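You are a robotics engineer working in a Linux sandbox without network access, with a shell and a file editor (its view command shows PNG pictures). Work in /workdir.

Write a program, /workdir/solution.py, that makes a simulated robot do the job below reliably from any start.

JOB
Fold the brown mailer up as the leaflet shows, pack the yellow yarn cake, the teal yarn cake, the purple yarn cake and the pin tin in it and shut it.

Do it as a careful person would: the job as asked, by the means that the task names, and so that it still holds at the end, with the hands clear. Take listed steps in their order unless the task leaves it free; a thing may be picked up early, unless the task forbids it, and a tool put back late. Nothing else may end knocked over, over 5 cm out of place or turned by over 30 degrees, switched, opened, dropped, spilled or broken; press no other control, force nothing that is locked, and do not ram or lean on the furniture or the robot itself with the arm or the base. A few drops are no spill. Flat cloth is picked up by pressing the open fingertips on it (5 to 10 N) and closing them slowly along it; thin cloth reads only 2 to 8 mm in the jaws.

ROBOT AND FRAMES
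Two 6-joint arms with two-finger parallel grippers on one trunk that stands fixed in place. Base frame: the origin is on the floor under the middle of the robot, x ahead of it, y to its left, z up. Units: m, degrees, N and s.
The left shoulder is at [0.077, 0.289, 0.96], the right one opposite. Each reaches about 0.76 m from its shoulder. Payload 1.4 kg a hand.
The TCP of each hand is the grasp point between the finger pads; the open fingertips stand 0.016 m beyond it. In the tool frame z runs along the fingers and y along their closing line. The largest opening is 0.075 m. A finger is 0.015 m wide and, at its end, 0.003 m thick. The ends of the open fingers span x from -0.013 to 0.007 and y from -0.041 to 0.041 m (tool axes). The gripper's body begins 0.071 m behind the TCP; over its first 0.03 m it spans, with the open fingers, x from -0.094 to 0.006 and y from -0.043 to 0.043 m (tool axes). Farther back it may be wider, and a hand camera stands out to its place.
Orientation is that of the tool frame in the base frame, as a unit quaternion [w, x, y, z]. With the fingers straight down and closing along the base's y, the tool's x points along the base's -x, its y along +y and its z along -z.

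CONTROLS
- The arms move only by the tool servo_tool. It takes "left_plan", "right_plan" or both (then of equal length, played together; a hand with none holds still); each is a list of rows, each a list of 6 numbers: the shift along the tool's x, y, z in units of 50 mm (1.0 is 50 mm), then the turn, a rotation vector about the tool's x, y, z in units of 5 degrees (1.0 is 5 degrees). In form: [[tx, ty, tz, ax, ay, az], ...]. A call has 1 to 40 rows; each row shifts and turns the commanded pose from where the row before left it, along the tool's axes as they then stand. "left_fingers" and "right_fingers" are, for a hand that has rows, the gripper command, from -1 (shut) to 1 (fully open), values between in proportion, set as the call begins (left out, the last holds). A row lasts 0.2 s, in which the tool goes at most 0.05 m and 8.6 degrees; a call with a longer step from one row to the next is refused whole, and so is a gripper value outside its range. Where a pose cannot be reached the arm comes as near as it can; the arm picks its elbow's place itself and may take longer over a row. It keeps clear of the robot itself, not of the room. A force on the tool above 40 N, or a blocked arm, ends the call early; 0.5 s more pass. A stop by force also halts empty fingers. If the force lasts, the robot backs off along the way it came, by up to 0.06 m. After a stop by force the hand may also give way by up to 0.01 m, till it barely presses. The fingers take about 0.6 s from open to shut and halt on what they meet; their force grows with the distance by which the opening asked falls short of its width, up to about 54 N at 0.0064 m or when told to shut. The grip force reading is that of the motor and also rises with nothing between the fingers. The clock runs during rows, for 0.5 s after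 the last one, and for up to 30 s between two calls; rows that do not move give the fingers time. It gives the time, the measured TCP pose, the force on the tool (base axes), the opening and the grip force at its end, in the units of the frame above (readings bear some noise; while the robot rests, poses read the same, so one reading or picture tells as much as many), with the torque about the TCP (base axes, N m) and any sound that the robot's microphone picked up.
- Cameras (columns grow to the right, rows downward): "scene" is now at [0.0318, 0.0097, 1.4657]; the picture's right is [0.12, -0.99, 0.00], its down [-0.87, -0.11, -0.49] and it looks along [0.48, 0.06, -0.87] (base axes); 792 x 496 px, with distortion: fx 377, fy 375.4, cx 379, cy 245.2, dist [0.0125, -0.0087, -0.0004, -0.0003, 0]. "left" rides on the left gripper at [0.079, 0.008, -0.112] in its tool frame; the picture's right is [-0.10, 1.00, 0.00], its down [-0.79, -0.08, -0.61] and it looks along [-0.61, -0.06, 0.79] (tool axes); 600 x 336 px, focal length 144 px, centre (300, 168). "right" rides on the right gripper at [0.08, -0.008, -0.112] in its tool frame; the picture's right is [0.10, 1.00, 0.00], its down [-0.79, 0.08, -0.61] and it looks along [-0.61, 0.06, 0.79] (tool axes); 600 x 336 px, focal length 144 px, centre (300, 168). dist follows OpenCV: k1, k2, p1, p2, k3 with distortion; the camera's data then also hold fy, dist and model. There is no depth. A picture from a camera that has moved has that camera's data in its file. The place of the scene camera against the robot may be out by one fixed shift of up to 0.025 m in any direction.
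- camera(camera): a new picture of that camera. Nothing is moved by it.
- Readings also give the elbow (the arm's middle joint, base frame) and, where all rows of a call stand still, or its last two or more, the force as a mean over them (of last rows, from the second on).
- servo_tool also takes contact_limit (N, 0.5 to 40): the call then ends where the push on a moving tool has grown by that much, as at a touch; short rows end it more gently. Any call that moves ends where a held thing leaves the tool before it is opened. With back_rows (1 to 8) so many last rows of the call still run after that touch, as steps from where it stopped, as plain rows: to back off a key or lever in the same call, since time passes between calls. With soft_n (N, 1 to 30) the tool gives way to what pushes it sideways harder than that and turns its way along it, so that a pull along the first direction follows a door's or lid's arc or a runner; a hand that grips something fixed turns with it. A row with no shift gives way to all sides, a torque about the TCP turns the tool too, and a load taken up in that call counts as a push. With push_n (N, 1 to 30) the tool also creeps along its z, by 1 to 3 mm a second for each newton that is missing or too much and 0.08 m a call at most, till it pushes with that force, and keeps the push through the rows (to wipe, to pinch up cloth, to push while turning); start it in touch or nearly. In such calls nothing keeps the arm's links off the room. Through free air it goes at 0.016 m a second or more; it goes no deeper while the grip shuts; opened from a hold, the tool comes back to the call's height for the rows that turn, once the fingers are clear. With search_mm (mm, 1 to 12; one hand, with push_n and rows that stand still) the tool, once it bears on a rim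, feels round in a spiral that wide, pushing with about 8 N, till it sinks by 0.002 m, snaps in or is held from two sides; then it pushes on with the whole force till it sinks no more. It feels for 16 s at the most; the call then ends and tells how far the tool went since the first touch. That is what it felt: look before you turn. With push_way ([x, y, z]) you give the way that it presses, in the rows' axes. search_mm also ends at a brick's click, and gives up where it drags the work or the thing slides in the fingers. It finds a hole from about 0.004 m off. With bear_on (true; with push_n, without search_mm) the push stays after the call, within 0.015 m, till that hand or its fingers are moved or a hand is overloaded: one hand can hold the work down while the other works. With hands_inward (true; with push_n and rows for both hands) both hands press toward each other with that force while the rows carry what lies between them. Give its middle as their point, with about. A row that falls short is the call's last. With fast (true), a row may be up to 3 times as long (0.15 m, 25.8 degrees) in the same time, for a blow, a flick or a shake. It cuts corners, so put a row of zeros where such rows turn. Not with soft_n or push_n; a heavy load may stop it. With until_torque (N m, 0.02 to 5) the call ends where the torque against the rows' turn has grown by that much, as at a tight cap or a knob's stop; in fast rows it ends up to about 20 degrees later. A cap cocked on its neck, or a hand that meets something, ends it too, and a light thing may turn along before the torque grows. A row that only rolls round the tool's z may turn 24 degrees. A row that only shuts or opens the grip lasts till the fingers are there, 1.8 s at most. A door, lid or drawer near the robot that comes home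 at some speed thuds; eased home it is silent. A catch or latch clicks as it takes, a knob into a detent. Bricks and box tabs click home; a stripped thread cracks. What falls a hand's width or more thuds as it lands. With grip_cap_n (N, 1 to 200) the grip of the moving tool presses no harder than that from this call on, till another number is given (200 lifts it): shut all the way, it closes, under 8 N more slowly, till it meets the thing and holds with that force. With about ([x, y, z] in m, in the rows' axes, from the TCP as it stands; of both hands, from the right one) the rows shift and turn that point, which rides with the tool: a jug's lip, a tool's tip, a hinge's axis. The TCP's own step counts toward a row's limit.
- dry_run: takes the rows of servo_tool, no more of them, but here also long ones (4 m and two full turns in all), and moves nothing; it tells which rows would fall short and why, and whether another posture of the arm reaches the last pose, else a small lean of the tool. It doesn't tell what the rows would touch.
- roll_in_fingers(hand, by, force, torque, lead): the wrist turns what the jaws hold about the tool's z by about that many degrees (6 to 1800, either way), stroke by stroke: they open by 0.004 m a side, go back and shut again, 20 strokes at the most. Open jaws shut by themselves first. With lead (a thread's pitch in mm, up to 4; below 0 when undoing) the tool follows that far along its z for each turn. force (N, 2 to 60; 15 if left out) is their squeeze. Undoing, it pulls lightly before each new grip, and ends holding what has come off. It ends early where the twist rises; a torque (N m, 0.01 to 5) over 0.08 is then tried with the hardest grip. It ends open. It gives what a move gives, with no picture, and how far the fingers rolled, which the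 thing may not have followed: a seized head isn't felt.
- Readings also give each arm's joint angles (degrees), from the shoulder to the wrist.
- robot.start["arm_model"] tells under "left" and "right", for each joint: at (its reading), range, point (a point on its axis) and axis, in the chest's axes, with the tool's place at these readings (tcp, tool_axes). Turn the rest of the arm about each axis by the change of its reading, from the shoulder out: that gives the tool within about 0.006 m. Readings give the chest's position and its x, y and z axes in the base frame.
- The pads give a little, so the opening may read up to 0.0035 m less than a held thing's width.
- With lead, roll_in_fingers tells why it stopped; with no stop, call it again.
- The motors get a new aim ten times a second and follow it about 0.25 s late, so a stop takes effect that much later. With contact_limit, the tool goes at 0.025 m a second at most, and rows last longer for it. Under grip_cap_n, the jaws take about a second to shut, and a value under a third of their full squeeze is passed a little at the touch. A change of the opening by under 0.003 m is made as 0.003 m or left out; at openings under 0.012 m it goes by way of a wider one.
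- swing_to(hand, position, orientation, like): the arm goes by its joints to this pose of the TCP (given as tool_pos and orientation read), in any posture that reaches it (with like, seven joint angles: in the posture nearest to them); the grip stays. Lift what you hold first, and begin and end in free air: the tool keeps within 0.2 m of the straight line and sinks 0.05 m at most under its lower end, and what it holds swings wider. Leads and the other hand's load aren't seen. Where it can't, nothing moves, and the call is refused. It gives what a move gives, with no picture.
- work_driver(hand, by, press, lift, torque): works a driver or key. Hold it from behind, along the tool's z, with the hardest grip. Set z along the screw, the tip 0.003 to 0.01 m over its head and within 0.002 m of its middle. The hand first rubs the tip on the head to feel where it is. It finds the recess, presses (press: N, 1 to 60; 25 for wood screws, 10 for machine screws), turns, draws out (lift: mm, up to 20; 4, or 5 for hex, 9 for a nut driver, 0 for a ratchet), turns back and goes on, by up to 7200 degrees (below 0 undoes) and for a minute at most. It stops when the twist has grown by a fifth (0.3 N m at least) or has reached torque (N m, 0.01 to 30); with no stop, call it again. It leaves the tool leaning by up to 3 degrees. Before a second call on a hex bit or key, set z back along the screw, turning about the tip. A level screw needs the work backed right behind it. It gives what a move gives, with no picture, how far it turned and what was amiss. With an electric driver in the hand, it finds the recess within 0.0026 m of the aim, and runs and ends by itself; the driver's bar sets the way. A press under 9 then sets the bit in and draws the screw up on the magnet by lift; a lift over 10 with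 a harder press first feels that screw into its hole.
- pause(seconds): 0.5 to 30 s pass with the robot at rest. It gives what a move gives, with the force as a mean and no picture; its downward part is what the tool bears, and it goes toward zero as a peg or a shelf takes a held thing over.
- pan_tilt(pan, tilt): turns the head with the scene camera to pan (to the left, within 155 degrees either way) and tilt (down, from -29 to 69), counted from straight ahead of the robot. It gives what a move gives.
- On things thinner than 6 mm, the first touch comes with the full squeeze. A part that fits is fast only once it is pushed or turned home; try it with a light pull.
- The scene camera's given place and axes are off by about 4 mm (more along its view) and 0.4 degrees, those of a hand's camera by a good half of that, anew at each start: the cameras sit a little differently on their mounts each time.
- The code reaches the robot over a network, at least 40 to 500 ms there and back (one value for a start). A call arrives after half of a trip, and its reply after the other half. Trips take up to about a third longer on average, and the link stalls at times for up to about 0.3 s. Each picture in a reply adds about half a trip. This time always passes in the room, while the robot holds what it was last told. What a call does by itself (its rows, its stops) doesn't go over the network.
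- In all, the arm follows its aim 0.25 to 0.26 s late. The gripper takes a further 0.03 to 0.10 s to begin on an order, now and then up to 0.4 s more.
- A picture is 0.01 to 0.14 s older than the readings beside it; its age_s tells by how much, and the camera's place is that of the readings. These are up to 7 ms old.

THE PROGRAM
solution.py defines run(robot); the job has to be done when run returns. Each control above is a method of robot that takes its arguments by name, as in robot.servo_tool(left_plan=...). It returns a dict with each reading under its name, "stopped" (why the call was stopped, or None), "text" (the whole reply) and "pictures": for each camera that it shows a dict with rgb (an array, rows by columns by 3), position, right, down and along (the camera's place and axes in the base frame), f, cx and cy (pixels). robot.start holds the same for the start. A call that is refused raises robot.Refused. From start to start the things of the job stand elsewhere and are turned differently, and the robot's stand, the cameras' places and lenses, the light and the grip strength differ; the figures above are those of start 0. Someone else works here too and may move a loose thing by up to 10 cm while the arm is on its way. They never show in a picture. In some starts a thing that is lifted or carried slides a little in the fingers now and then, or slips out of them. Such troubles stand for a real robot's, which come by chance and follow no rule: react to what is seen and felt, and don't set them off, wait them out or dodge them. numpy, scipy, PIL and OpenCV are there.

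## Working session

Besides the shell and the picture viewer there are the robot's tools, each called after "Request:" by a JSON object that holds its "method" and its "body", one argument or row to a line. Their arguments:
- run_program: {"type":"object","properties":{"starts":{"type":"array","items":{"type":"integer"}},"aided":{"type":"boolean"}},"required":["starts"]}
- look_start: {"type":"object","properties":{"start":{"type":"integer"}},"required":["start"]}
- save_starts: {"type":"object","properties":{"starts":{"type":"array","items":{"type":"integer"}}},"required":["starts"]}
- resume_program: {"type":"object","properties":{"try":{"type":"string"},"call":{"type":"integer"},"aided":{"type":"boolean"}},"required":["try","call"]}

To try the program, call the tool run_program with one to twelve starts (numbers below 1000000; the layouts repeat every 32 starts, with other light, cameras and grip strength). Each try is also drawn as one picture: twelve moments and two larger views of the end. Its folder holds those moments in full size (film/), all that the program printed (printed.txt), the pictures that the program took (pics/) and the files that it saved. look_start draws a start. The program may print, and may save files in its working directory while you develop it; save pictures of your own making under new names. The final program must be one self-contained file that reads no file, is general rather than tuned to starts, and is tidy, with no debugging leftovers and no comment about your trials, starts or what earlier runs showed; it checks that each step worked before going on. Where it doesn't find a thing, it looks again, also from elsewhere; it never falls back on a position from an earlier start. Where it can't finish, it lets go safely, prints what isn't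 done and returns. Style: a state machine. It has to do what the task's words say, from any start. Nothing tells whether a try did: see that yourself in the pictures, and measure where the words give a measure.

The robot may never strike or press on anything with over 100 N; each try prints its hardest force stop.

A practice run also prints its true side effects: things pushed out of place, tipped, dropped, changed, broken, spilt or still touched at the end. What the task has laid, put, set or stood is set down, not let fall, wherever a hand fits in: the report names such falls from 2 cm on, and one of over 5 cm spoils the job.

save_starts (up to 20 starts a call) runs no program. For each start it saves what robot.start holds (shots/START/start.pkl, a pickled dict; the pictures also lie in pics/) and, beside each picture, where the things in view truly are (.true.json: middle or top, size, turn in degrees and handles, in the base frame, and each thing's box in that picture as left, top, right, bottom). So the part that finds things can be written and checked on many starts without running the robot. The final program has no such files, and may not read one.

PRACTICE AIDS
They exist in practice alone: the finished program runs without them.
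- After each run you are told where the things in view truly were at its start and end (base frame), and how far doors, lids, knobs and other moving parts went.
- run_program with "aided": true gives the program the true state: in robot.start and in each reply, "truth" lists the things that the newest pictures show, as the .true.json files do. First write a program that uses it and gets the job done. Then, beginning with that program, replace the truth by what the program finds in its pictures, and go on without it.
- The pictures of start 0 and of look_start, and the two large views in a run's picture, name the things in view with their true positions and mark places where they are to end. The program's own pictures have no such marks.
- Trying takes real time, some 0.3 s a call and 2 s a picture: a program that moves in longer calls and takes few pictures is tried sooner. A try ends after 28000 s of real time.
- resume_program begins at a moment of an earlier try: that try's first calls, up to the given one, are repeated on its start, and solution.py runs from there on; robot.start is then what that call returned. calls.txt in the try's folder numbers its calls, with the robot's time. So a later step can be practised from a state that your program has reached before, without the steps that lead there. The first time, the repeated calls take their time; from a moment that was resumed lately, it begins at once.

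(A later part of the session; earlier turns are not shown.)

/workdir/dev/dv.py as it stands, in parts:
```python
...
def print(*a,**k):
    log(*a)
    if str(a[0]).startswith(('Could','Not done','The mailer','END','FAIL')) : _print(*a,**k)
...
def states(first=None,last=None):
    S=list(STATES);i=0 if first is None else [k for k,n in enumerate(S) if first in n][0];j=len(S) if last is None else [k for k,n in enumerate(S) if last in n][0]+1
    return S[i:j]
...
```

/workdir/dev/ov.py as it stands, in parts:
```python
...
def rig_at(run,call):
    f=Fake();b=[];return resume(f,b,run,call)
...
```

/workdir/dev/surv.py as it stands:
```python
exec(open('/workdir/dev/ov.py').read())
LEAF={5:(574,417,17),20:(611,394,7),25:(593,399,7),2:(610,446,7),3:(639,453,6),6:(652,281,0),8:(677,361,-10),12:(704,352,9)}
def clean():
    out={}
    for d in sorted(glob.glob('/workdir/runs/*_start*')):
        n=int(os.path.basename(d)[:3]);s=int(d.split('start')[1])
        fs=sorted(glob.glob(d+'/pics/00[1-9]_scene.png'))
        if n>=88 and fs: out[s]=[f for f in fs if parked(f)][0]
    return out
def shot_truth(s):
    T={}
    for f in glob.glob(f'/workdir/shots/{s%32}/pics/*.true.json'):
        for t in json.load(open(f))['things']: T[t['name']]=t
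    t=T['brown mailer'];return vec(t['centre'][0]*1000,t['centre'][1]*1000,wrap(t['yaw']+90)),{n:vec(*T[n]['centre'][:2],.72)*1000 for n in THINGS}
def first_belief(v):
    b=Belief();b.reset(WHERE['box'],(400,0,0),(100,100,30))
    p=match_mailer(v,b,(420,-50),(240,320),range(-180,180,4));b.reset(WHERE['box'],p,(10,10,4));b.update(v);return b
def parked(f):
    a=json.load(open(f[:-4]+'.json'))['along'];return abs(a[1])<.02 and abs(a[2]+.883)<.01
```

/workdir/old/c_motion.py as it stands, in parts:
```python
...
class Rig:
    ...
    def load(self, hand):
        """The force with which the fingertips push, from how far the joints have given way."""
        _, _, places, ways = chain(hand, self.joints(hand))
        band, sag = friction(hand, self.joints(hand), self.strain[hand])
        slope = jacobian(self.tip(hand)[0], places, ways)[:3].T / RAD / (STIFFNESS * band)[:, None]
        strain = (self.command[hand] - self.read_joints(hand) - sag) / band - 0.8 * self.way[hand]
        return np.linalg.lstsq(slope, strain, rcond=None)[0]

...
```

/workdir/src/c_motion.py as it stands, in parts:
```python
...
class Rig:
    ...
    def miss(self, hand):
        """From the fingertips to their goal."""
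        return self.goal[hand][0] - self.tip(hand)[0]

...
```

```bash
cd /workdir; cat src/b_worlds.py dev/dv.py; cat solution.py
```

```text
# ---------------------------------------------------------------- finding things

RADIUS = 21.0
THINGS = {  # height, and hue against the table's: log(red / green), log(green / blue)
    "pin tin": (20, (0.03, 0.08)),
    "purple yarn cake": (28, (0.66, -0.73)),
    "yellow yarn cake": (28, (0.25, 1.42)),
    "teal yarn cake": (28, (-1.1, -0.07)),
}
BROWN = (0.16, 0.24)


class Plan:
    """A view flattened onto a level plane (rows along x, columns along y), its colours set against the table's."""

    def __init__(self, view, pose, height, centre, half, cell):
        xs, ys = (middle + np.arange(-span, span + 0.1, cell) for middle, span in zip(centre, half))
        self.cell = cell
        self.points = np.stack(np.meshgrid(xs, ys, [height], indexing="ij"), -1)[:, :, 0]
        self.pixels = view.project(self.points, pose)
        self.seen = view.inside(self.pixels, 1) & ((self.points - pose[0]) @ pose[1][:, 2] > 20)
        shade = np.log((sample(view.rgb, self.pixels) + 4) / (table_colour(view, pose, height) + 4))
        self.hue, self.light = shade[..., :2] - shade[..., 1:], shade[..., 1]

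    def like(self, hue, tolerance, darkest=-9):
        return self.seen & (np.linalg.norm(self.hue - hue, axis=-1) < tolerance) & (self.light > darkest)

    def brown(self):
        return self.like(BROWN, 0.12, -1.3)

    def bare(self):
        return self.like((0, 0), 0.07, -0.8)


def table_colour(view, pose, height):
    """The table is the commonest pale thing within the arms' reach."""
    points = np.stack(np.meshgrid(np.arange(250, 650, 8), np.arange(-350, 450, 8), [height]), -1).reshape(-1, 3)
    pixels = view.project(points, pose)
    keep = view.inside(pixels) & ((points - pose[0]) @ pose[1][:, 2] > 20)
    colours = sample(view.rgb, pixels[keep]) if keep.sum() > 200 else view.rgb.reshape(-1, 3)
    low, high = np.percentile(colours[:, 2], (60, 85))
    return np.median(colours[(colours[:, 2] >= low) & (colours[:, 2] <= high)], axis=0)


def match_mailer(view, belief, centre, half, yaws):
    """The place and yaw at which the mailer, folded as it is believed to be, best covers what is brown."""
    pose, size = belief.camera(view), 380
    plan = Plan(view, pose, belief["table"][0], centre, np.add(half, size), 4)
    evidence = plan.brown().astype(np.float32) - plan.bare()
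    pose = belief.camera_on_box(view)
    model = Plan(view, pose, 0, (0, 0), (size, size), 4)
    outline = sample(draw_mailer(view, pose, panel_frames(belief.angles()), 1), model.pixels) * model.seen
    pattern = (2.0 * outline - cv2.dilate(outline, np.ones((11, 11)))).astype(np.float32)
    best = []
    for yaw in yaws:
        turned = cv2.warpAffine(pattern, cv2.getRotationMatrix2D((size / 4, size / 4), yaw, 1), pattern.shape)
        _, score, _, (column, row) = cv2.minMaxLoc(cv2.matchTemplate(evidence, turned, cv2.TM_CCORR))
        best.append((score, *plan.points[row + size // 4, column + size // 4, :2], yaw))
    return vec(*max(best)[1:])


def centroid(points):
    """The middle and the area of the convex hull of these pixels."""
    moments = cv2.moments(cv2.convexHull(points.astype(np.float32)))
    area = max(moments["m00"], 1e-6)
    return vec(moments["m10"], moments["m01"]) / area, area


def find_yarn(pose, plan, allowed, height, hue):
    """Where a yarn cake stands: its blob of colour is matched with the outline of a cylinder."""
    mask = cv2.medianBlur((plan.like(hue, 0.5 * np.linalg.norm(hue)) & allowed).astype(np.uint8), 3)
    count, labels, stats, _ = cv2.connectedComponentsWithStats(cv2.dilate(mask, np.ones((3, 3))))
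    if count < 2:
        return None
    blob = (labels == 1 + stats[1:, cv2.CC_STAT_AREA].argmax()) & (mask > 0)
    middle, area = centroid(plan.points[blob][:, :2])
    around = np.array([(*rz(angle)[:2, 0] * (RADIUS - 1), z) for angle in range(0, 360, 15) for z in (2, height - 1)])
    level = plan.points[0, 0, 2]
    foot = vec(*middle, level - height)
    for _ in range(3):
        rays = foot + around - pose[0]
        modelled, full = centroid((pose[0] + rays * (level - pose[0][2]) / rays[:, 2:])[:, :2])
        foot[:2] += middle - modelled
    return foot[:2] if 0.6 < area / full < 1.6 else None


def find_tin(plan, allowed, hue):
    """Where the tin stands: its lid is a pale disc with dark lettering and a darker ring all round it."""
    light = cv2.GaussianBlur(plan.light, (0, 0), 1.5 / plan.cell)

    def ring(image, radius):
        return np.array([np.roll(image, np.round(rz(angle)[:2, 0] * radius / plan.cell).astype(int), (0, 1))
                         for angle in np.arange(0, 360, 22.5)])

    lid, steps = ring(light, 16), np.minimum(ring(light, 17) - ring(light, 24), 0.4)
    pale = ring(plan.like(hue, 0.25, -0.8), 16).mean(0) > 0.8
    lettered = np.median(lid, axis=0) - cv2.blur(light, (14 // plan.cell + 1,) * 2) > 0.02
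    even = np.ptp(np.percentile(lid, (20, 80), axis=0), axis=0) < 0.15
    clear = (np.abs(ring(light, 36) - ring(light, 42)) < 0.12).mean(0) > 0.4
    score = np.where(allowed & pale & lettered & even & clear, np.percentile(steps, 20, axis=0) + steps.mean(0), 0) / 2
    near = np.linalg.norm(plan.points - plan.points.reshape(-1, 3)[score.argmax()], axis=-1) < 6
    weight = np.maximum(score - 0.8 * score.max(), 0) * near
    return np.average(plan.points[near][:, :2], axis=0, weights=weight[near]) if score.max() > 0.125 else None


def find_thing(view, belief, site, name, centre=(450, 0), half=(300, 600)):
    """The foot of a thing that stands on the table within this window, or None."""
    (height, hue), pose, table = THINGS[name], belief.camera(view), belief["table"][0]
    plan = Plan(view, pose, table + height, centre[:2], half, 2 if half[0] > 150 else 1)
    allowed = (site.inland(plan.points) > -15) & (site.off_leaflet(plan.points) > -5)
    place = find_tin(plan, allowed, hue) if name == "pin tin" else find_yarn(pose, plan, allowed, height, hue)
    return None if place is None else vec(*place, table)


def find_table(view, belief):
    """How far the table reaches towards the robot (x) and to the right (y); beyond lies a darker, grained floor."""
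    plan = Plan(view, belief.camera(view), belief["table"][0], (400, -50), (260, 550), 2)
    grain = cv2.blur(np.abs(plan.light - cv2.blur(plan.light, (5, 5))), (5, 5))
    top = (plan.bare() & (grain < 0.02)).astype(float) - (~plan.brown() & ((grain > 0.03) | (plan.light < -1)))
    xs, ys = plan.points[:, 0, 0], plan.points[0, :, 1]

    def edge(profile, places):
        rise = np.convolve(profile, np.r_[np.ones(12), -np.ones(12)], "valid")
        return places[rise.argmax() + 12]

    front = edge(top[xs < 400][:, np.abs(ys - 100) < 350].mean(1), xs)
    return front, edge(top[(xs > front) & (xs < front + 120)][:, ys < -200].mean(0), ys)


def find_leaflet(view, belief):
    """The near right corner of the leaflet's stand and its yaw, from the large brown drawing in that corner."""
    plan = Plan(view, belief.camera(view), belief["table"][0], (680, 250), (220, 350), 2)
    mailer = draw_mailer(view, belief.camera_on_box(view), panel_frames(belief.angles()), 1)
    mask = plan.like((0.22, 0.32), 0.22, -1.8) & (sample(cv2.dilate(mailer, np.ones((7, 7))), plan.pixels) == 0)
    count, labels, stats, _ = cv2.connectedComponentsWithStats(cv2.medianBlur(mask.astype(np.uint8), 5))
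    wide = [i for i in range(1, count) if stats[i, cv2.CC_STAT_AREA] * plan.cell ** 2 > 7500]
    if not wide:
        return None
    drawing = min((plan.points[labels == i] for i in wide), key=lambda points: points[:, :2].mean())
    yaws = np.arange(-25, 30, 0.5)
    depths = [drawing @ rz(yaw)[:, 0] for yaw in yaws]
    yaw = yaws[np.argmax([np.sum(np.clip(np.percentile(depth, 0.3) + 6 - depth, 0, 6)) for depth in depths])]
    local = drawing @ rz(yaw)
    near = np.percentile(local[:, 0], 0.3)
    right = np.percentile(local[local[:, 0] < near + 20, 1], 1)
    return rz(yaw) @ vec(near - 17, right - 22, belief["table"][0]), yaw
import sys,glob,pickle,time,os
for _f in sorted(glob.glob('/workdir/src/*.py')): exec(compile(open(_f).read(),_f,'exec'))
np.set_printoptions(precision=1,suppress=True,linewidth=200)
TN={'front wall':'front','back wall':'back','lid':'lid','tuck flap':'tuck'}
for a in HANDS: TN.update({a+' outer wall':a+' outer',a+' wall top':a+' rim',a+' inner wall':a+' inner',a+' front ear':a+' front ear',a+' back ear':a+' back ear',a+' lid wing':a+' wing'})
SHORT={n:(n if ' ' not in n else n[0].upper()+''.join(w[0] for w in n.split()[1:])) for n in CREASES}
class Spy:
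    """wraps robot; keeps truth"""
    def __init__(s,robot):
        s.r=robot;s.start=robot.start;s.Refused=robot.Refused;s.T={};s.ang={};s.fresh={};s.n=0;s.note(robot.start)
    def note(s,r):
        tr=r.get('truth') or []
        if isinstance(tr,dict): tr=tr['things']
        if tr: s.fresh={}
        for t in tr:
            n=t['name'].replace('brown mailer ','');s.T[n]=t
            if n in TN: s.ang[TN[n]]=s.fresh[TN[n]]=t['now']
        ex=[l for l in r['text'].split('\n') if l and not l.startswith(('time','left_','right_','chest','head','left joints','right joints','truth','camera','picture','stops so'))]
        if (ex or r['stopped']) and not r.get('pictures'): print(f'   ![{s.n}]',r['stopped'],[e[:160] for e in ex])
    def __getattr__(s,k):
        f=getattr(s.r,k)
        def g(**kw):
            r=f(**kw);s.n+=1;s.note(r);return r
        return g
    def box(s):
        t=s.T['brown mailer'];return vec(t['centre'][0]*1000,t['centre'][1]*1000,wrap(t['yaw']+90))
    def say(s):
        t=s.T['brown mailer']
        said=s.__dict__.setdefault('said',{});new=[n for n in CREASES if n in s.fresh and abs(s.fresh[n]-said.get(n,0))>.9];said.update({n:s.fresh[n] for n in new})
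        return f"box{s.box()}"+(f" t{t['tilt']} " if t['tilt'] else ' ')+' '.join(f'{SHORT[n]}:{s.fresh[n]:.0f}' for n in new)
def overlay(rig,view,S=2):
    b=rig.belief;pose=b.camera_on_box(view)
    im=cv2.resize(view.rgb,None,fx=S,fy=S,interpolation=cv2.INTER_CUBIC).clip(0,255).astype(np.uint8)
    for n,(Q,o) in panel_frames(b.angles()).items():
        W=clip_near(np.c_[PANELS[n][3],np.full(len(PANELS[n][3]),1.5)]@Q.T+o,pose)
        if len(W): cv2.polylines(im,[np.round(((view.project(W,pose)+.5)*S-.5)*8).astype(np.int32)],True,(0,0,255),1,cv2.LINE_AA,3)
    if hasattr(b,'last'):
        for p in b.last['targets']: cv2.circle(im,tuple(np.round((p+.5)*S-.5).astype(int)),1,(0,255,0),-1)
    return im
def W(rig,p,R):
    o,F=rig.belief.box();return o+F@np.array(p,float),F@R
def peek(rig,tag='',cam='scene'):
    v=rig.view(cam);print(f'[{rig.robot.n}] {tag}',rig.robot.say());return v
exec('class _L:\n'+open('/workdir/dev/load.txt').read());Rig.load=_L.load
def br(rig,h,tag,off=0):
    o,F=rig.belief.box();p,R=rig.tip(h);g=rig.goal[h]
    print(f"{tag} {h[0]}{F.T@(p+R[:,1]*off-o)} d{np.round(F.T@(p-g[0]))} L{F.T@rig.load(h)} w{rig.width(h):.1f}",end=' | ')

def ang_(rig,tag,*names):
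    rig.view('scene');print(f'[{rig.robot.n}]',tag,{SHORT[n]:rig.robot.fresh.get(n) for n in names},rig.robot.box())

def true_box(rig):
    rig.belief.reset(WHERE['box'],rig.robot.box(),[1,1,.3])
def A(rig,tag='',cam='scene'):
    rig.view(cam);print(f'[{rig.robot.n}]',tag,rig.robot.say())

import atexit
SNAPS={}
def snap(rig):
    if isinstance(rig.robot,Spy):
        d={k:v for k,v in rig.__dict__.items() if k not in('robot','belief','seen')};d['site']=d.get('site') and d['site'].__dict__
        d['reading']={k:v for k,v in d['reading'].items() if k not in('pictures','truth')}
        SNAPS[rig.robot.n]=pickle.dumps((rig.robot.n,rig.robot.T,rig.robot.ang,d,{k:v for k,v in rig.belief.__dict__.items() if k!='last'}))
def _hook(name):
    f=getattr(Rig,name)
    def g(self,*a,**k):
        snap(self);return f(self,*a,**k)
    setattr(Rig,name,g)
for _n in('move','view','settle'): _hook(_n)
def dev(f):
    def run(robot):
        box=[]
        try: f(robot,box)
        except Failure as e: print('FAILURE',e)
        finally:
            if box and sys.exc_info()[0] is None: snap(box[0]);print('END call',box[0].robot.n)
            pickle.dump(SNAPS,open('states.pkl','wb'))
    return run
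def resume(robot,box,run,call):
    n,T,ang,d,b=pickle.loads(pickle.load(open(glob.glob(f'/workdir/runs/{run:03d}_*/states.pkl')[0] if isinstance(run,int) else f'/workdir/runs/{run}/states.pkl','rb'))[call])
    robot.start=d['reading']
    spy=Spy(robot);spy.n=n;spy.T=T;spy.ang=ang
    rig=Rig(spy);rig.__dict__.update(d);rig.belief.__dict__.update(b);box.append(rig)
    if rig.site: site=Site.__new__(Site);site.__dict__.update(rig.site);rig.site=site
    return rig

LOG=[]
def log(*a): LOG.append(' '.join(map(str,a)));open('log.txt','w').write('\n'.join(LOG)+'\n')
_print=print
def print(*a,**k):
    log(*a)
    if str(a[0]).startswith(('Could','Not done','The mailer','END','FAIL')) : _print(*a,**k)
_look=look
def look(rig,*g,**k):
    out=_look(rig,*g,**k);s=rig.robot
    if isinstance(s,Spy) and s.T:
        e=rig.belief['box']-s.box();e[2]=wrap(e[2]);said=s.__dict__.setdefault('said2',{})
        new=[n for n in CREASES if n in s.fresh and (abs(s.fresh[n]-said.get(n,(0,0))[0])>1.5 or abs(out[n]-said.get(n,(0,0))[1])>2.5)]
        said.update({n:(s.fresh[n],out[n]) for n in new})
        hid=[n for n in CREASES if n not in s.fresh and abs(out[n]-said.get(n,(0,0))[1])>2.5];said.update({n:(said.get(n,(0,0))[0],out[n]) for n in hid})
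        log(f"  [{s.n}] box{s.box()} e{e}",*[f'{SHORT[n]}:{s.fresh[n]:.0f}/{out[n]:.0f}' for n in new],*[f'{SHORT[n]}:?/{out[n]:.0f}' for n in hid])
    return out
def _wrap(name,f):
    def g(rig,*a):
        snap(rig);log(f'[{rig.robot.n}] t{rig.reading["time"]:.0f} >> {name}');f(rig,*a)
    return g
for _k,(_n,_f,*_a) in STATES.items(): STATES[_k]=(_n,_wrap(_k,_f),*_a)
_take=take
def take(rig,hand,name,lean=LEAN):
    g=_take(rig,hand,name,lean);s=rig.robot
    log(f'  [{s.n}] took {name} {hand} w{rig.width(hand):.1f} at',rig.site.things[name][:2],'e',(rig.site.things[name][:2]-vec(*s.T[name]['centre'][:2])*1000) if name in s.T else '');return g
_slide=slide
def slide(rig,leg):
    log(f'  [{rig.robot.n}] slide',leg[0],leg[-1]);_slide(rig,leg)
def states(first=None,last=None):
    S=list(STATES);i=0 if first is None else [k for k,n in enumerate(S) if first in n][0];j=len(S) if last is None else [k for k,n in enumerate(S) if last in n][0]+1
    return S[i:j]
def fresh(robot,box):
    rig=Rig(Spy(robot));box.append(rig);return rig
exec(open('/workdir/dev/dv.py').read())
@dev
def run(robot,box):
    play(fresh(robot,box),states())
```

```bash
cd /workdir; cat dev/ck.py dev/rec.py dev/feas.py dev/mont.py dev/ov.py; ls runs | tail -5; cut -c1-260 runs/092_start12/log.txt | head -120
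```

```text
# clearance checker (dev only)
exec(open('/workdir/dev/dv.py').read())
def _t(z): return np.interp(z,[-76,-36,0],[27,10,3])
def _xs(z): return np.interp(z,[-69,-51,0],[-94,-50,-7])
def finger_pts(w):
    P=[]
    for z in np.r_[0:-70:-4]:
        xs=np.linspace(6,_xs(z),max(3,int((6-_xs(z))/6)))
        for s in(1,-1):
            for x in xs:
                P+= [(x,s*w/2,z),(x,s*(w/2+_t(z)),z)]
    return np.array(P)
def box_pts(lo,hi,st=10):
    g=[np.linspace(a,b,max(2,int((b-a)/st)+1)) for a,b in zip(lo,hi)]
    P=np.stack(np.meshgrid(*g),-1).reshape(-1,3)
    return P[((P==np.array(lo))|(P==np.array(hi))).any(1)]
BODY=box_pts((-94,-47,-111),(7,47,-71))
_a=np.linspace(0,2*np.pi,16,endpoint=False)
BODY=np.r_[BODY,[(-44+34*np.cos(a),34*np.sin(a),z) for a in _a for z in (-120,-135,-150,-165)]]
def cam_pts(h):
    s=SIDE[h];return np.r_[box_pts((74,s*8-14,-153),(102,s*8+14,-125),7),[(x,0,-139-(88-x)*.15) for x in range(0,80,6)]]
_sph=np.array([unit(v) for v in np.random.RandomState(0).randn(60,3)])
FIELD={}
for n,(p,c,a,o) in PANELS.items():
    m=np.ones((900,900),np.uint8);cv2.fillPoly(m,[np.round((o+450)*8).astype(np.int32)],0,shift=3)
    FIELD[n]=cv2.distanceTransform(m,cv2.DIST_L2,5)
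ORIGIN=vec(388,-22,720)
def parts(h,pose,w,origin=None):
    origin=ORIGIN if origin is None else origin
    p,R=pose;q,miss=solve_arm(h,(p+origin,R))
    pl=chain(h,q)[2]-origin
    f=finger_pts(w)
    out={'tip':f[f[:,2]>-13]@R.T+p,'fing':f[f[:,2]<=-13]@R.T+p,'body':BODY@R.T+p,'cam':cam_pts(h)@R.T+p,
         'wrist':np.concatenate([pl[j]+r*_sph for j,r in((3,42),(4,42),(5,34))]),
         'arm':np.concatenate([pl[2]+(pl[3]-pl[2])*k+35*_sph for k in(0,.2,.4,.6,.8)])}
    return out,q,miss
def clear(pts,angles,skip=()):
    res={}
    fr=panel_frames(angles)
    for part,P in pts.items():
        if part!='tip': res[part,'table']=P[:,2].min()-(0 if part!='fing' else -8)
        for n,(Q,o) in fr.items():
            if n in skip or (part,n) in skip: continue
            L=(P-o)@Q;ij=np.clip(np.round(L[:,:2]+450).astype(int),0,899)
            d=np.hypot(FIELD[n][ij[:,1],ij[:,0]],np.maximum(np.abs(L[:,2]-1.5)-1.5,0))
            res[part,n]=d.min()
        if part in('wrist','body','cam'):
            B=P+ORIGIN;dx=B[:,0]-155;dz=B[:,2]-880;res[part,'plate']=(np.hypot(np.maximum(dx,0),np.maximum(dz,0))+np.minimum(np.maximum(dx,dz),0)).min()-(15 if part=='cam' else 0)-12
    return res
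def hands_gap(a,b):
    from scipy.spatial import cKDTree
    return cKDTree(np.concatenate(list(a.values()))).query(np.concatenate(list(b.values())))[0].min()
def margin(q): return np.minimum(q-JOINT_LOW,JOINT_HIGH-q)
def rep(h,pose,w,angles,lim=8,tag='',other=None,skip=()):
    pts,q,miss=parts(h,pose,w);c=clear(pts,angles,skip)
    s=' '.join(f'{a}/{SHORT.get(b,b)}:{d:.0f}' for (a,b),d in sorted(c.items(),key=lambda t:t[1]) if d<lim)
    print(tag,f'q{np.round(q).astype(int)}','MISS %.0f'%miss if miss>1 else '',s,'gap%.0f'%hands_gap(pts,other) if other else '');return pts
def draw(angles,hands,views=((0,0),(90,0),(0,90)),S=1.3,size=400):
    ims=[]
    for az,el in views:
        V=rx(-90+el)@rz(90-az) ; im=np.full((size,size,3),255,np.uint8)
        def pr(P):
            L=(np.asarray(P)-(20,0,70))@V.T;return np.stack([size/2+S*L[...,0],size/2-S*L[...,1]],-1)
        for n,(Q,o) in panel_frames(angles).items():
            Wp=np.c_[PANELS[n][3],np.full(len(PANELS[n][3]),1.5)]@Q.T+o
            cv2.polylines(im,[np.round(pr(Wp)).astype(np.int32)],True,(30,90,160),1,cv2.LINE_AA)
        for pts,col in zip(hands,((200,0,0),(0,140,0))):
            for k,P in pts.items():
                for u in pr(P): cv2.circle(im,tuple(np.round(u).astype(int)),0,col if k not in('wrist','arm') else (170,170,170),-1)
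        ims.append(im)
    return np.hstack(ims)
def score(h,pose,w,angles,other=None,skip=(),cap=25):
    pts,q,miss=parts(h,pose,w);c=clear(pts,angles,skip)
    v=[d+(5 if a in('tip','fing') else 0) for (a,b),d in c.items()]+[margin(q).min()*1.5-miss*3]
    if other: v.append(hands_gap(pts,other)-4)
    return np.minimum(v,cap)
def search(f,lo,hi,n=150,rounds=5,seed=0,x0=None):
    rs=np.random.RandomState(seed);lo,hi=np.array(lo,float),np.array(hi,float)
    def val(x):
        v=np.concatenate(f(*x));return v.min()-0.02*np.maximum(12-v,0).sum()
    X=lo+(hi-lo)*rs.rand(n,len(lo))
    if x0 is not None: X[0]=x0
    V=np.array([val(x) for x in X])
    for r in range(rounds):
        top=X[np.argsort(-V)[:5]];Y=np.clip(np.repeat(top,n//15,0)+rs.randn(5*(n//15),len(lo))*(hi-lo)*0.1*0.65**r,lo,hi)
        X=np.r_[X,Y];V=np.r_[V,[val(x) for x in Y]]
    for i in np.argsort(-V)[:4]: print(np.round(X[i]),round(V[i],1))
    return X[V.argmax()]
# records the hands' poses of the whole fold on a perfect robot
exec(open('/workdir/dev/surv.py').read())
class Rec:
    def __init__(s,place=(390,-20,0)):
        s.belief=Belief();s.belief.reset(WHERE['box'],place,0);s.goal={h:parking(h) for h in HANDS};s.w={h:0 for h in HANDS}
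        s.log=[];s.exact={h:True for h in HANDS};s.clicks=0;s.robot=s;s.stage='';s.creased=False;s.carried=None
    def pause(s,**k): s.clicks+=1
    def tip(s,h): return s.goal[h]
    def width(s,h): return s.w[h] or (52 if 'pry' in s.stage else 5.5)
    def settle(s,*a,**k): pass
    def miss(s,h): return np.zeros(3)
    def solve(s,h,p,seed=None): return solve_arm(h,p,seed)
    def move(s,paths,openings=None,**k):
        s.w.update(openings or {});s.clicks+=1
        for h,P in paths.items():
            for a in (P if isinstance(P,list) else [P]):
                n=int(np.linalg.norm(a[0]-s.goal[h][0])/12+np.linalg.norm(rotvec(a[1].T@s.goal[h][1]))/10)+1
                for i in range(n): s.log.append((s.stage,h,blend(s.goal[h],a[:2],(i+1)/n),s.width(h) if s.w[h] else 0,s.belief.angles(),s.goal[OTHER[h]]))
                s.goal[h]=a[:2]
def look(rig,*g,spread=0):
    if g: rig.belief.expect(g[0],1)
    return rig.belief.angles()
def check_crease(rig,name,least,*g): rig.belief.expect({name:max(g[0],least+3)},1)
FOLD=[(pry_flap,'right','front'),(pry_flap,'right','right wing'),(pry_flap,'right','right inner'),(pry_flap,'left','left inner'),(raise_back,),(swing_front,),(crease_front,),
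(fold_ears,'right'),(fold_ears,'left'),(raise_side,'left',76),(raise_side,'right',88),(roll_side,'right',True),(roll_side,'left',False),(fold_wing,'left'),(fold_wing,'right'),(crease_tuck,'left'),(shut_lid,'left')]
def record(place):
    r=Rec(place)
    for f,*a in FOLD: r.stage=' '.join([f.__name__]+[str(x) for x in a[-1:] if f is pry_flap]+[str(x) for x in a[:1] if f is not pry_flap]);f(r,*a)
    return r
exec(open('/workdir/dev/rec.py').read())
def feas(place):
    r=record(place);res={};seed={h:None for h in HANDS};last={}
    for st,h,pose,w,ang,oth in r.log:
        if h in last and np.linalg.norm(last[h][0]-pose[0])<9 and np.linalg.norm(rotvec(last[h][1].T@pose[1]))<6: continue
        last[h]=pose
        q,m=solve_arm(h,pose,seed[h]);seed[h]=q
        pl=chain(h,q)[2]
        P=np.r_[BODY[::5]@pose[1].T+pose[0],np.concatenate([pl[j]+rr*_sph[:30] for j,rr in((3,42),(4,42),(5,34))])]
        C=cam_pts(h)[::6]@pose[1].T+pose[0]
        def g(B): dx=B[:,0]-155;dz=B[:,2]-880;return (np.hypot(np.maximum(dx,0),np.maximum(dz,0))+np.minimum(np.maximum(dx,dz),0)).min()-12
        e=res.setdefault(st+' '+h[0],[0,99,99,0]);mg=margin(q)
        e[0]=max(e[0],m);e[2]=min(e[2],g(P),g(C)-15)
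        if mg.min()<e[1]: e[1]=mg.min();e[3]=mg.argmin()+1
    return ' '.join(f"[{k}:"+(f' miss{e[0]:.0f}' if e[0]>.7 else '')+(f' q{e[3]}:{e[1]:.0f}' if e[1]<3 else '')+(f' pl{e[2]:.0f}' if e[2]<5 else '')+']' for k,e in res.items() if e[0]>.7 or e[1]<3 or e[2]<5)
if __name__=='__main__':
    for a in sys.argv[1:]: p=eval(a);print(p,feas(p),flush=True)
import sys,glob,os
from PIL import Image, ImageDraw
# usage: mont.py run cols scale [crop l,t,r,b] names...
runs=sorted(glob.glob('/workdir/runs/*'),key=lambda p:int(os.path.basename(p).split('_')[0]))
run=runs[int(sys.argv[1])] if sys.argv[1].startswith('-') else glob.glob(f'/workdir/runs/{int(sys.argv[1]):03d}_*')[0]
cols=int(sys.argv[2]);sc=float(sys.argv[3]);names=sys.argv[4:];crop=None
if ',' in names[0]: crop=tuple(map(int,names[0].split(',')));names=names[1:]
fs=[]
for n in names:
    sl=slice(None)
    if ':' in n:
        n,*a=n.split(':'); sl=slice(*[int(x) if x else None for x in a])
    fs+=sorted(glob.glob(f'{run}/pics/*{n}*.png'),key=lambda p:int(os.path.basename(p).split('_')[0]))[sl]
ims=[]
for f in fs:
    im=Image.open(f).convert('RGB')
    if crop and ('scene' in f or not any('scene' in g for g in fs)): im=im.crop(crop)
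    k=sc if not ims or 'scene' in f else ims[0].width/im.width;im=im.resize((int(im.width*k),int(im.height*k)),Image.LANCZOS); ImageDraw.Draw(im).text((3,3),os.path.basename(f)[:-4],fill=(255,0,0)); ims.append(im)
w=max(i.width for i in ims);h=max(i.height for i in ims)
M=Image.new('RGB',(w*min(cols,len(ims)),h*((len(ims)+cols-1)//cols)))
for i,im in enumerate(ims): M.paste(im,(i%cols*w,i//cols*h))
M.save('/workdir/dev/m.png'); print(run,M.size,len(ims))
exec(open('/workdir/dev/ck.py').read())
import json
from PIL import Image
def load_view(path):
    d=json.load(open(path[:-4]+'.json'));d['rgb']=np.array(Image.open(path).convert('RGB'));return d
class Fake:
    start=None;Refused=Exception
def rig_at(run,call):
    f=Fake();b=[];return resume(f,b,run,call)
def view_at(rig,path):
    name=path[:-4].split('_')[-1];v=View(name,load_view(path))
    if name in HANDS: v.read_tool,v.joints=rig.read_tool(name),rig.joints(name)
    return v
def topdown(v,pose,S=0.25,z=720,X=(900,100),Y=(750,-650)):
    xs,ys=np.meshgrid(np.arange(X[0],X[1],-1/S),np.arange(Y[0],Y[1],-1/S),indexing='ij')
    uv=v.project(np.stack([xs,ys,0*xs+z],-1),pose).astype(np.float32)
    return cv2.remap(v.rgb,uv[...,0],uv[...,1],cv2.INTER_LINEAR).astype(np.uint8)
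091_start60
091_start61
091_start62
091_start63
092_start12
[0] t0 >> find the blank
[5] t6 >> gauge the left arm
[18] t33 >> gauge the right arm
[31] t60 >> read the table
  [32] box[384. -15.  12.] e[-6.1 -1.3 -0.3]
  [33] box[384. -15.  12.] e[-6.1 -1.3 -0.3]
  [38] took purple yarn cake left w40.9 at [403.2 250.2] e [-6.8 -0.8]
  [44] box[384. -15.  12.] e[-6.1 -1.3 -0.3]
  [49] took yellow yarn cake right w40.9 at [ 498.8 -303.4] e [-6.2  0.6]
  [55] box[384. -15.  12.] e[-6.1 -1.3 -0.3]
  [59] took pin tin left w40.9 at [484.4 177.8] e [-4.6 -1.2]
  [65] box[384. -15.  12.] e[-6.1 -1.3 -0.3]
  [70] took teal yarn cake right w40.9 at [ 301.5 -268.2] e [-7.5 -2.2]
  [76] box[384. -15.  12.] e[-6.1 -1.3 -0.3]
  [76] slide [377.9 -16.3  11.7] [390. -20.   0.]
  [85] box[392. -19.   5.] e[-4.3 -1.2  0.1]
  [85] slide [387.7 -20.2   5.1] [390. -20.   0.]
  [94] box[390. -19.   4.] e[-2.9 -1.9  0.4]
  [94] slide [387.1 -20.9   4.4] [390. -20.   0.]
  [103] box[385. -20.   3.] e[-0.9 -1.3  0.3]
  [103] slide [384.1 -21.3   3.3] [390. -20.   0.]
  [112] box[385. -20.   3.] e[ 0.2 -1.3  0.1]
  [112] slide [385.2 -21.3   3.1] [390. -20.   0.]
  [121] box[385. -20.   3.] e[ 0.8 -1.4 -0.1]
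  [121] slide [385.8 -21.4   2.9] [390. -20.   0.]
  [130] box[388. -19.   1.] e[ 1.3 -1.3 -0.3]
[130] t259 >> gauge the left arm closely
[143] t287 >> gauge the right arm closely
  [157] box[388. -19.   1.] e[ 1.3 -1.3 -0.3]
[157] t313 >> lift the front edge
  [170] box[385. -19.   1.] e[ 1.  -1.6 -0.6] front:?/13
Could not lift the front edge: the front stands at 13 degrees only
  [171] box[385. -19.   1.] e[ 0.9 -1.6 -0.6] Rfe:0/3
[171] t343 >> lift the front edge
  [184] box[385. -19.   1.] e[ 1.5 -1.4 -0.6] front:?/26
  [185] box[385. -19.   1.] e[ 1.5 -1.4 -0.6]
[185] t373 >> lift the lid's edge
  [198] box[385. -20.   0.] e[ 0.6 -1.4 -0.1] Rw:?/15
  [199] box[385. -20.   0.] e[ 0.5 -1.4 -0.1]
[199] t402 >> lift the right edge
  [210] box[385. -16.   0.] e[ 1.1 -1.3 -0.5] Ri:18/14
  [211] box[385. -16.   0.] e[ 1.  -1.3 -0.5]
[211] t427 >> lift the left edge
  [224] box[386. -21.   0.] e[ 0.2 -1.1 -0.2] Lr:2/-2 Li:16/17
  [225] box[386. -21.   0.] e[ 0.  -1.1 -0.2]
[225] t456 >> raise the back wall
  [241] box[385. -20.   0.] e[ 0.4 -1.6  0.1] Rw:18/17 back:?/77
  [242] box[385. -20.   0.] e[ 0.2 -1.6  0.1] lid:?/3 tuck:?/-3
[242] t519 >> raise the front wall
  [251] box[386. -19.   0.] e[ 1.1 -1.4  0.1] Lfe:0/4 Rfe:0/7 front:?/50 back:?/72
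  [252] box[386. -19.   0.] e[ 0.5 -1.5  0.2]
[252] t549 >> crease the front wall
  [265] box[390. -19.   2.] e[-1.2 -1.8  0.1] Lfe:-8/5 Rfe:-8/6 Rbe:-1/3 Rw:18/20 front:?/67 back:?/69 lid:?/6 Lo:?/3
Could not crease the front wall: the front stands at 67 degrees only
  [266] box[390. -19.   2.] e[-0.8 -1.8  0.1] Lfe:-8/-1 Ri:18/17 Rfe:-8/-0
[266] t596 >> crease the front wall
  [279] box[392. -19.   3.] e[-0.4 -1.5  0.1] Lfe:-14/-2 Rfe:-14/-1
Could not crease the front wall: the front stands at 67 degrees only
  [280] box[392. -19.   3.] e[-0.2 -1.8  0.4] Li:16/15 Lfe:-14/-6 Lw:0/-4 Rbe:-1/6
[280] t642 >> crease the front wall
  [293] box[392. -18.   3.] e[ 0.3 -2.5  0.5] Lfe:-16/-10 Rfe:-16/-6 front:?/76
  [294] box[392. -18.   3.] e[ 0.3 -2.5  0.5] Rfe:-16/-8 front:?/79
[294] t688 >> fold the right ears in
  [302] box[391. -18.   4.] e[-0.  -1.9  0.2] front:87/85 back:74/70 Lfe:-16/-13 Rfe:-16/-12
  [318] box[391. -18.   4.] e[ 0.2 -1.8  0.3] Rfe:91/92 Rbe:84/88 front:?/82
  [319] box[391. -18.   4.] e[ 0.2 -1.7  0.3]
  [319] slide [391.2 -19.7   4.3] [390. -20.   0.]
  [328] box[391. -18.   4.] e[ 0.  -1.9  0.2] Rfe:88/92
  [328] slide [391.  -19.9   4.2] [390. -20.   0.]
  [337] box[390. -19.   4.] e[ 0.5 -1.6 -0.2] Rfe:86/92
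[337] t803 >> fold the left ears in
  [345] box[393. -19.   4.] e[-0.2 -1.4 -0.1] front:86/86 back:71/67
  [361] box[393. -18.   4.] e[ 0.  -2.4  0.1] front:?/81 Lfe:?/92 Lbe:?/83
  [362] box[393. -18.   4.] e[ 0.1 -2.3  0.1]
  [362] slide [393.1 -20.3   4.1] [390. -20.   0.]
  [371] box[393. -18.   4.] e[-0.1 -2.3 -0.1] front:?/84
[371] t897 >> raise the left wall
  [378] box[392. -18.   4.] e[ 0.5 -2.5  0.3] front:87/87 Lfe:85/92
  [391] box[393. -19.   4.] e[-0.1 -1.6  0.1] Lo:46/47 Lr:5/-4 Li:18/23 front:?/81
  [392] box[393. -19.   4.] e[-0.2 -1.6  0.1] Lw:0/-1
  [392] slide [392.8 -20.6   4.1] [390. -20.   0.]
  [401] box[ 443. -154.   11.] e[-0.7 -1.4 -0.5] front:74/84 Lo:?/35 Lr:?/-8 Li:?/19
  [407] took yellow yarn cake right w40.9 at [ 538.7 -374.3] e [ 0.7 -1.3]
  [413] box[ 435. -157.    7.] e[-0.2 -2.4 -0. ] front:74/87 back:75/70 Ri:15/16 Lw:?/2
  [413] slide [ 434.8 -159.4    7. ] [390. -20.   0.]
  [422] box[399. -46.   5.] e[-0.7 -0.1 -0.3] front:76/89 Lo:32/34 Lr:2/-9 Li:13/20
  [422] slide [398.3 -46.1   4.7] [390. -20.   0.]
  [431] box[396. -29.   3.] e[-0.3 -0.4  0. ] Lfe:72/92 back:?/67
[431] t1036 >> raise the right wall
  [439] box[396. -30.   3.] e[-0.4  0.4  0. ] front:88/87 back:71/67 Lfe:87/92 Lbe:84/83
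  [452] box[394. -31.   3.] e[ 0.2 -0.6 -0.1] Ro:50/50 Rr:3/-1 Ri:20/24 Rfe:90/92 front:?/81
  [453] box[394. -31.   3.] e[ 0.  -0.6 -0.1]
[453] t1090 >> roll the right wall over
  [461] box[396. -30.   4.] e[-0.5 -0.3 -0.1] back:83/80 Lbe:89/90
   ![474] None ['heard: click, click']
  [481] box[388. -31.   5.] e[-0.3 -0.1 -0.2] Lo:32/37 Ro:90/99 Rr:90/90 Ri:89/90 Rfe:90/97 Rbe:90/96 Rw:7/14 back:?/87
  [482] box[388. -31.   5.] e[-0.4 -0.2 -0.2] Rw:7/11
  [482] slide [387.6 -31.2   4.8] [390. -20.   0.]
   ![484] None ['the right forearm leant on something, up to 14 N']
   ![485] None ['the right forearm leant on something, up to 13 N']
   ![486] None ['the right forearm leant on something, up to 13 N']
   ![487] None ['the right forearm leant on something, up to 13 N']
   ![488] None ['the right forearm leant on something, up to 13 N']
   ![489] None ['the right forearm leant on something, up to 13 N']
  [491] box[395. -26.   6.] e[ 0.5 -0.5  0.1] Lr:2/-12 lid:?/3
  [491] slide [395.5 -26.5   6.1] [390. -20.   0.]
   ![493] None ['the right forearm leant on something, up to 13 N']
   ![494] stopped in row 2 (left hand): the arm was blocked (forearm on something outside); the commanded pose is now the measured one ['the left forearm leant on something, up to 14 N', 'stopped in row 2 (left hand): the arm was blocked (forearm on something 
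Could not roll the left wall over: stopped in row 2 (left hand): the arm was blocked (forearm on something outside); the commanded pose is now the measured one
  [505] box[401. -25.   7.] e[ 0.3 -0.5  0. ] Lw:-0/-1 Rfe:89/100 Rbe:90/99 Rw:7/8
  [505] slide [401.3 -25.5   7. ] [390. -20.   0.]
   ![507] None ['the right forearm leant on something, up to 13 N']
   ![508] stopped in row 2 (left hand): the arm was blocked (forearm on something outside); the commanded pose is now the measured one ['the left forearm leant on something, up to 17 N', 'hardest press of base, trunk or arm so far: 32 N', 'stopped in row 2 (le
Could not roll the left wall over: stopped in row 2 (left hand): the arm was blocked (forearm on something outside); the commanded pose is now the measured one
   ![509] None ['the left forearm leant on something, up to 5 N', 'hardest press of base, trunk or arm so far: 32 N']
   ![510] None ['hardest press of base, trunk or arm so far: 32 N']
   ![511] None ['hardest press of base, trunk or arm so far: 32 N']
   ![512] None ['hardest press of base, trunk or arm so far: 32 N']
   ![513] None ['hardest press of base, trunk or arm so far: 32 N']
   ![514] None ['hardest press of base, trunk or arm so far: 32 N']
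```

```bash
cd /workdir; cat > dev/t8.py <<'E'
exec(open('/workdir/dev/ov.py').read())
S=pickle.load(open('runs/092_start12/states.pkl','rb'))
for c in list(range(76,131))+list(range(319,329)):
    if c not in S: continue
    r=rig_at(92,c)
    if r.tip('left')[0][2]>760: continue
    print(c,*[f"{h[0]} tip{r.tip(h)[0]} miss{r.miss(h)} F{r.push[h][:3]}" for h in HANDS])
E
python3 dev/t8.py
```

```text
(no output)
```

```bash
cd /workdir; cat > dev/t8.py <<'E'
exec(open('/workdir/dev/ov.py').read())
S=pickle.load(open('runs/092_start12/states.pkl','rb'))
print(sorted(S)[:100])
for c in list(range(76,131))+list(range(319,329)):
    if c not in S: continue
    r=rig_at(92,c)
    print(c,*[f"{h[0]} tip{r.tip(h)[0]} miss{r.miss(h) if r.goal[h] else ''} F{r.push[h][:3]}" for h in HANDS]) if r.tip('left')[0][2]<900 else 0
E
python3 dev/t8.py | head -70
```

```text
(no output)
```

```bash
cd /workdir; sed -i 's/^def print(\*a,\*\*k):$/def print(*a,**k):\n    if os.getcwd().startswith("\/workdir") and not os.path.basename(os.getcwd())[:3].isdigit() and sys.argv[0].endswith(".py") and "dev" in sys.argv[0]: return _print(*a,**k)/' dev/dv.py; rm -f log.txt; python3 dev/t8.py | tail -n +2 | head -70
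```

```text
77 l tip[338.7 160.2 774. ] miss[ 2.7 -0.2 -0.1] F[0. 0. 0.] r tip[ 400.2 -136.6  772.8] miss[ 3.  -2.1  1.1] F[0. 0. 0.]
78 l tip[337.4 161.8 721.1] miss[ 4.  -1.9  2.9] F[ 0.  0. -7.] r tip[ 397.8 -139.4  720.6] miss[5.5 0.7 3.4] F[ 0.  0. -7.]
79 l tip[365.2 165.4 721.7] miss[-11.9  -4.8   2.3] F[ 4.   0.2 -7. ] r tip[ 392.  -143.7  720.9] miss[7.8 2.9 3. ] F[-3.4 -2.1 -7. ]
80 l tip[368.8 164.9 721.1] miss[-3.4 -4.   2.9] F[ 1.6  0.  -7. ] r tip[ 390.6 -144.6  721. ] miss[5.8 2.  3. ] F[-2.1 -1.1 -7. ]
81 l tip[368.9 164.8 720.8] miss[ 8.7 -4.1  3.1] F[ 1. -0. -7.] r tip[ 391.2 -144.2  721.1] miss[2.  0.2 2.9] F[-1.  -0.4 -7. ]
82 l tip[384.6 164.5 721.3] miss[ 5.4 -4.5  2.6] F[ 2.8 -0.1 -7. ] r tip[ 389.9 -145.3  721.1] miss[0.1 0.3 2.9] F[-0.9 -0.3 -7. ]
83 l tip[388.7 162.1 792.5] miss[-4.   2.4 -1.2] F[0. 0. 0.] r tip[ 393.7 -142.9  793. ] miss[-3.9 -2.4 -2. ] F[0. 0. 0.]
86 l tip[370.2 155.7 772.9] miss[1.6 3.4 1.1] F[0. 0. 0.] r tip[ 397.3 -142.8  771.6] miss[ 1.5 -1.8  2.4] F[0. 0. 0.]
87 l tip[367.9 161.2 720.9] miss[ 3.9 -2.1  3.1] F[ 0.  0. -7.] r tip[ 393.3 -145.7  720.3] miss[5.4 1.  3.7] F[ 0.  0. -7.]
88 l tip[409.4 165.2 723.2] miss[-33.   -5.7   0.7] F[ 4.   0.3 -7. ] r tip[ 389.6 -145.   720.5] miss[6.9 0.2 3.5] F[-4.  -0.3 -7. ]
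89 l tip[409.1 165.2 721.8] miss[-28.3  -5.4   2.1] F[ 1.   0.1 -7. ] r tip[ 388.1 -145.3  720.9] miss[6.2 0.3 3.1] F[-2.6 -0.1 -7. ]
90 l tip[408.4 164.8 721.6] miss[-23.   -4.9   2.4] F[ 1.  0. -7.] r tip[ 389.2 -145.8  721.1] miss[3.  0.8 2.9] F[-1.4 -0.  -7. ]
91 l tip[408.7 164.7 721.5] miss[-18.7  -4.7   2.5] F[ 1.  0. -7.] r tip[ 389.3 -146.   721.2] miss[0.7 1.  2.8] F[-1.  0. -7.]
92 l tip[412.1 163.6 792.3] miss[-3.4  1.1 -0.8] F[0. 0. 0.] r tip[ 392.8 -144.2  792.1] miss[-3.5 -1.8 -0.9] F[0. 0. 0.]
95 l tip[371.5 158.7 773.2] miss[ 1.9 -0.2  0.8] F[0. 0. 0.] r tip[ 393.4 -145.2  772.8] miss[ 3.3 -0.3  1.2] F[0. 0. 0.]
96 l tip[368.7 159.7 720.8] miss[ 4.7 -1.2  3.1] F[ 0.  0. -7.] r tip[ 391.3 -147.4  720.5] miss[5.3 1.9 3.5] F[ 0.  0. -7.]
97 l tip[415.1 165.8 724.3] miss[-37.6  -6.7  -0.3] F[ 4.   0.4 -7. ] r tip[ 382.3 -147.2  721. ] miss[12.7  1.7  3. ] F[-4.   0.2 -7. ]
98 l tip[413.1 166.4 721.8] miss[-31.4  -7.    2.2] F[ 1.   0.1 -7. ] r tip[ 382.7 -147.1  721.4] miss[10.6  1.7  2.6] F[-1.5  0.1 -7. ]
99 l tip[410.9 165.9 721.7] miss[-25.1  -6.2   2.3] F[ 1.   0.1 -7. ] r tip[ 383.  -147.5  721.4] miss[8.7 2.3 2.5] F[-1.   0.1 -7. ]
100 l tip[411.1 166.1 721.5] miss[-21.1  -6.1   2.4] F[ 1.   0.1 -7. ] r tip[ 382.7 -147.3  721.2] miss[7.3 2.3 2.8] F[-1.   0.1 -7. ]
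101 l tip[415.7 164.1 794. ] miss[-4.6  2.1 -2.5] F[0. 0. 0.] r tip[ 386.3 -145.4  791.3] miss[-3.6 -1.9 -0.2] F[0. 0. 0.]
104 l tip[371.7 158.4 773.7] miss[2.2 0.  0.3] F[0. 0. 0.] r tip[ 388.2 -144.4  770.8] miss[ 3.  -1.7  3.2] F[0. 0. 0.]
105 l tip[369.3 159.8 720.9] miss[ 4.6 -1.4  3.1] F[ 0.  0. -7.] r tip[ 386.6 -147.4  720.7] miss[4.7 1.3 3.3] F[ 0.  0. -7.]
106 l tip[415.5 164.8 724.3] miss[-37.6  -5.9  -0.3] F[ 4.   0.4 -7. ] r tip[ 385.2 -146.1  721.1] miss[5.7 0.2 2.9] F[-1.3  0.9 -7. ]
107 l tip[410.4 165.2 721.7] miss[-28.4  -6.    2.2] F[ 1.   0.1 -7. ] r tip[ 385.2 -145.8  721.4] miss[5.4 0.2 2.5] F[-1.1  0.9 -7. ]
108 l tip[408.7 164.8 721.6] miss[-22.7  -5.2   2.4] F[ 1.   0.1 -7. ] r tip[ 385.6 -146.3  721.4] miss[4.7 1.  2.6] F[-1.   0.9 -7. ]
109 l tip[408.7 164.8 721.5] miss[-18.7  -4.8   2.5] F[ 1.   0.1 -7. ] r tip[ 385.6 -146.4  721.5] miss[4.4 1.4 2.5] F[-0.9  1.  -7. ]
110 l tip[412.4 163.5 792.6] miss[-3.7  1.3 -1.2] F[0. 0. 0.] r tip[ 388.7 -144.5  791.9] miss[-3.1 -1.9 -0.4] F[0. 0. 0.]
113 l tip[371.3 157.  773.4] miss[4.1 1.4 0.6] F[0. 0. 0.] r tip[ 389.1 -146.   772.8] miss[ 3.  -0.1  1.1] F[0. 0. 0.]
114 l tip[370.  160.8 720.9] miss[ 5.4 -2.5  3.1] F[ 0.  0. -7.] r tip[ 387.1 -147.5  720.7] miss[5.  1.4 3.3] F[ 0.  0. -7.]
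115 l tip[412.6 165.4 723.6] miss[-33.6  -6.6   0.3] F[ 4.   0.5 -7. ] r tip[ 384.9 -146.6  720.9] miss[6.7 0.7 3. ] F[-2.1  1.  -7. ]
116 l tip[412.4 166.  721.8] miss[-29.7  -6.8   2.1] F[ 1.   0.1 -7. ] r tip[ 385.4 -145.8  721.3] miss[5.6 0.2 2.7] F[-1.8  0.9 -7. ]
117 l tip[409.6 165.4 721.7] miss[-23.2  -5.8   2.3] F[ 1.   0.1 -7. ] r tip[ 385.6 -146.9  721.3] miss[4.9 1.6 2.7] F[-1.4  0.8 -7. ]
118 l tip[409.9 165.6 721.5] miss[-19.9  -5.6   2.4] F[ 1.   0.1 -7. ] r tip[ 385.7 -146.8  721.4] miss[4.3 1.8 2.6] F[-1.2  0.8 -7. ]
119 l tip[413.3 163.1 792.3] miss[-3.4  2.4 -0.8] F[0. 0. 0.] r tip[ 387.8 -145.4  791.1] miss[-2.1 -1.4  0.3] F[0. 0. 0.]
122 l tip[375.4 158.  773.3] miss[1.2 0.4 0.6] F[0. 0. 0.] r tip[ 388.5 -145.2  771.6] miss[ 3.7 -1.   2.3] F[0. 0. 0.]
123 l tip[371.2 160.1 721. ] miss[ 5.4 -1.7  3. ] F[ 0.  0. -7.] r tip[ 386.8 -147.3  720.6] miss[5.4 1.1 3.4] F[ 0.  0. -7.]
124 l tip[400.6 165.7 722.5] miss[-20.6  -6.9   1.5] F[ 4.   0.5 -7. ] r tip[ 383.5 -145.7  721.2] miss[ 8.1 -0.3  2.8] F[-2.2  1.1 -7. ]
125 l tip[400.7 165.2 721.4] miss[-17.4  -5.9   2.5] F[ 1.   0.1 -7. ] r tip[ 384.2 -145.8  721.2] miss[6.9 0.1 2.8] F[-1.7  0.9 -7. ]
126 l tip[401.5 165.  721.4] miss[-14.9  -5.3   2.6] F[ 1.   0.1 -7. ] r tip[ 384.3 -145.8  721.2] miss[6.2 0.5 2.8] F[-1.3  0.7 -7. ]
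127 l tip[401.8 165.1 721.4] miss[-11.8  -5.1   2.6] F[ 1.   0.1 -7. ] r tip[ 384.5 -145.8  721.4] miss[5.5 0.8 2.6] F[-0.9  0.5 -7. ]
128 l tip[406.2 163.1 792.3] miss[-4.4  2.  -0.9] F[0. 0. 0.] r tip[ 386.3 -144.5  791.8] miss[-1.8 -1.3 -0.5] F[0. 0. 0.]
320 l tip[379.   37.2 774.6] miss[2.7 2.6 1.8] F[0. 0. 0.] r tip[388.4 -77.5 776.4] miss[ 2.3 -2.4  0.1] F[0. 0. 0.]
321 l tip[374.   44.4 723.4] miss[ 7.7 -4.6  3.1] F[ 0.  0. -7.] r tip[384.  -81.2 723.3] miss[6.7 1.3 3.1] F[ 0.  0. -7.]
322 l tip[375.7  45.9 723.9] miss[ 6.8 -6.   2.5] F[ 3.2  0.4 -7. ] r tip[379.7 -81.  722.5] miss[9.6 1.1 4. ] F[-4.  -0.2 -7. ]
323 l tip[403.8  53.3 726.5] miss[-20.5 -13.4  -0.1] F[ 4.1  0.3 -7. ] r tip[382.5 -80.6 723.8] miss[5.3 0.6 2.6] F[-2.1 -0.1 -7. ]
324 l tip[401.2  51.6 723.7] miss[-17.  -11.7   2.7] F[ 1.2  0.1 -7. ] r tip[382.9 -80.8 723.8] miss[3.5 0.8 2.7] F[-1. -0. -7.]
325 l tip[398.5  50.8 724.2] miss[-13.5 -10.8   2.3] F[ 0.9  0.  -7. ] r tip[382.6 -80.6 723.8] miss[2.4 0.6 2.6] F[-1.  0. -7.]
326 l tip[403.4  48.2 797. ] miss[-4.9  2.6 -2.9] F[0. 0. 0.] r tip[387.7 -77.7 796.4] miss[-5.1 -2.9 -2.5] F[0. 0. 0.]
```

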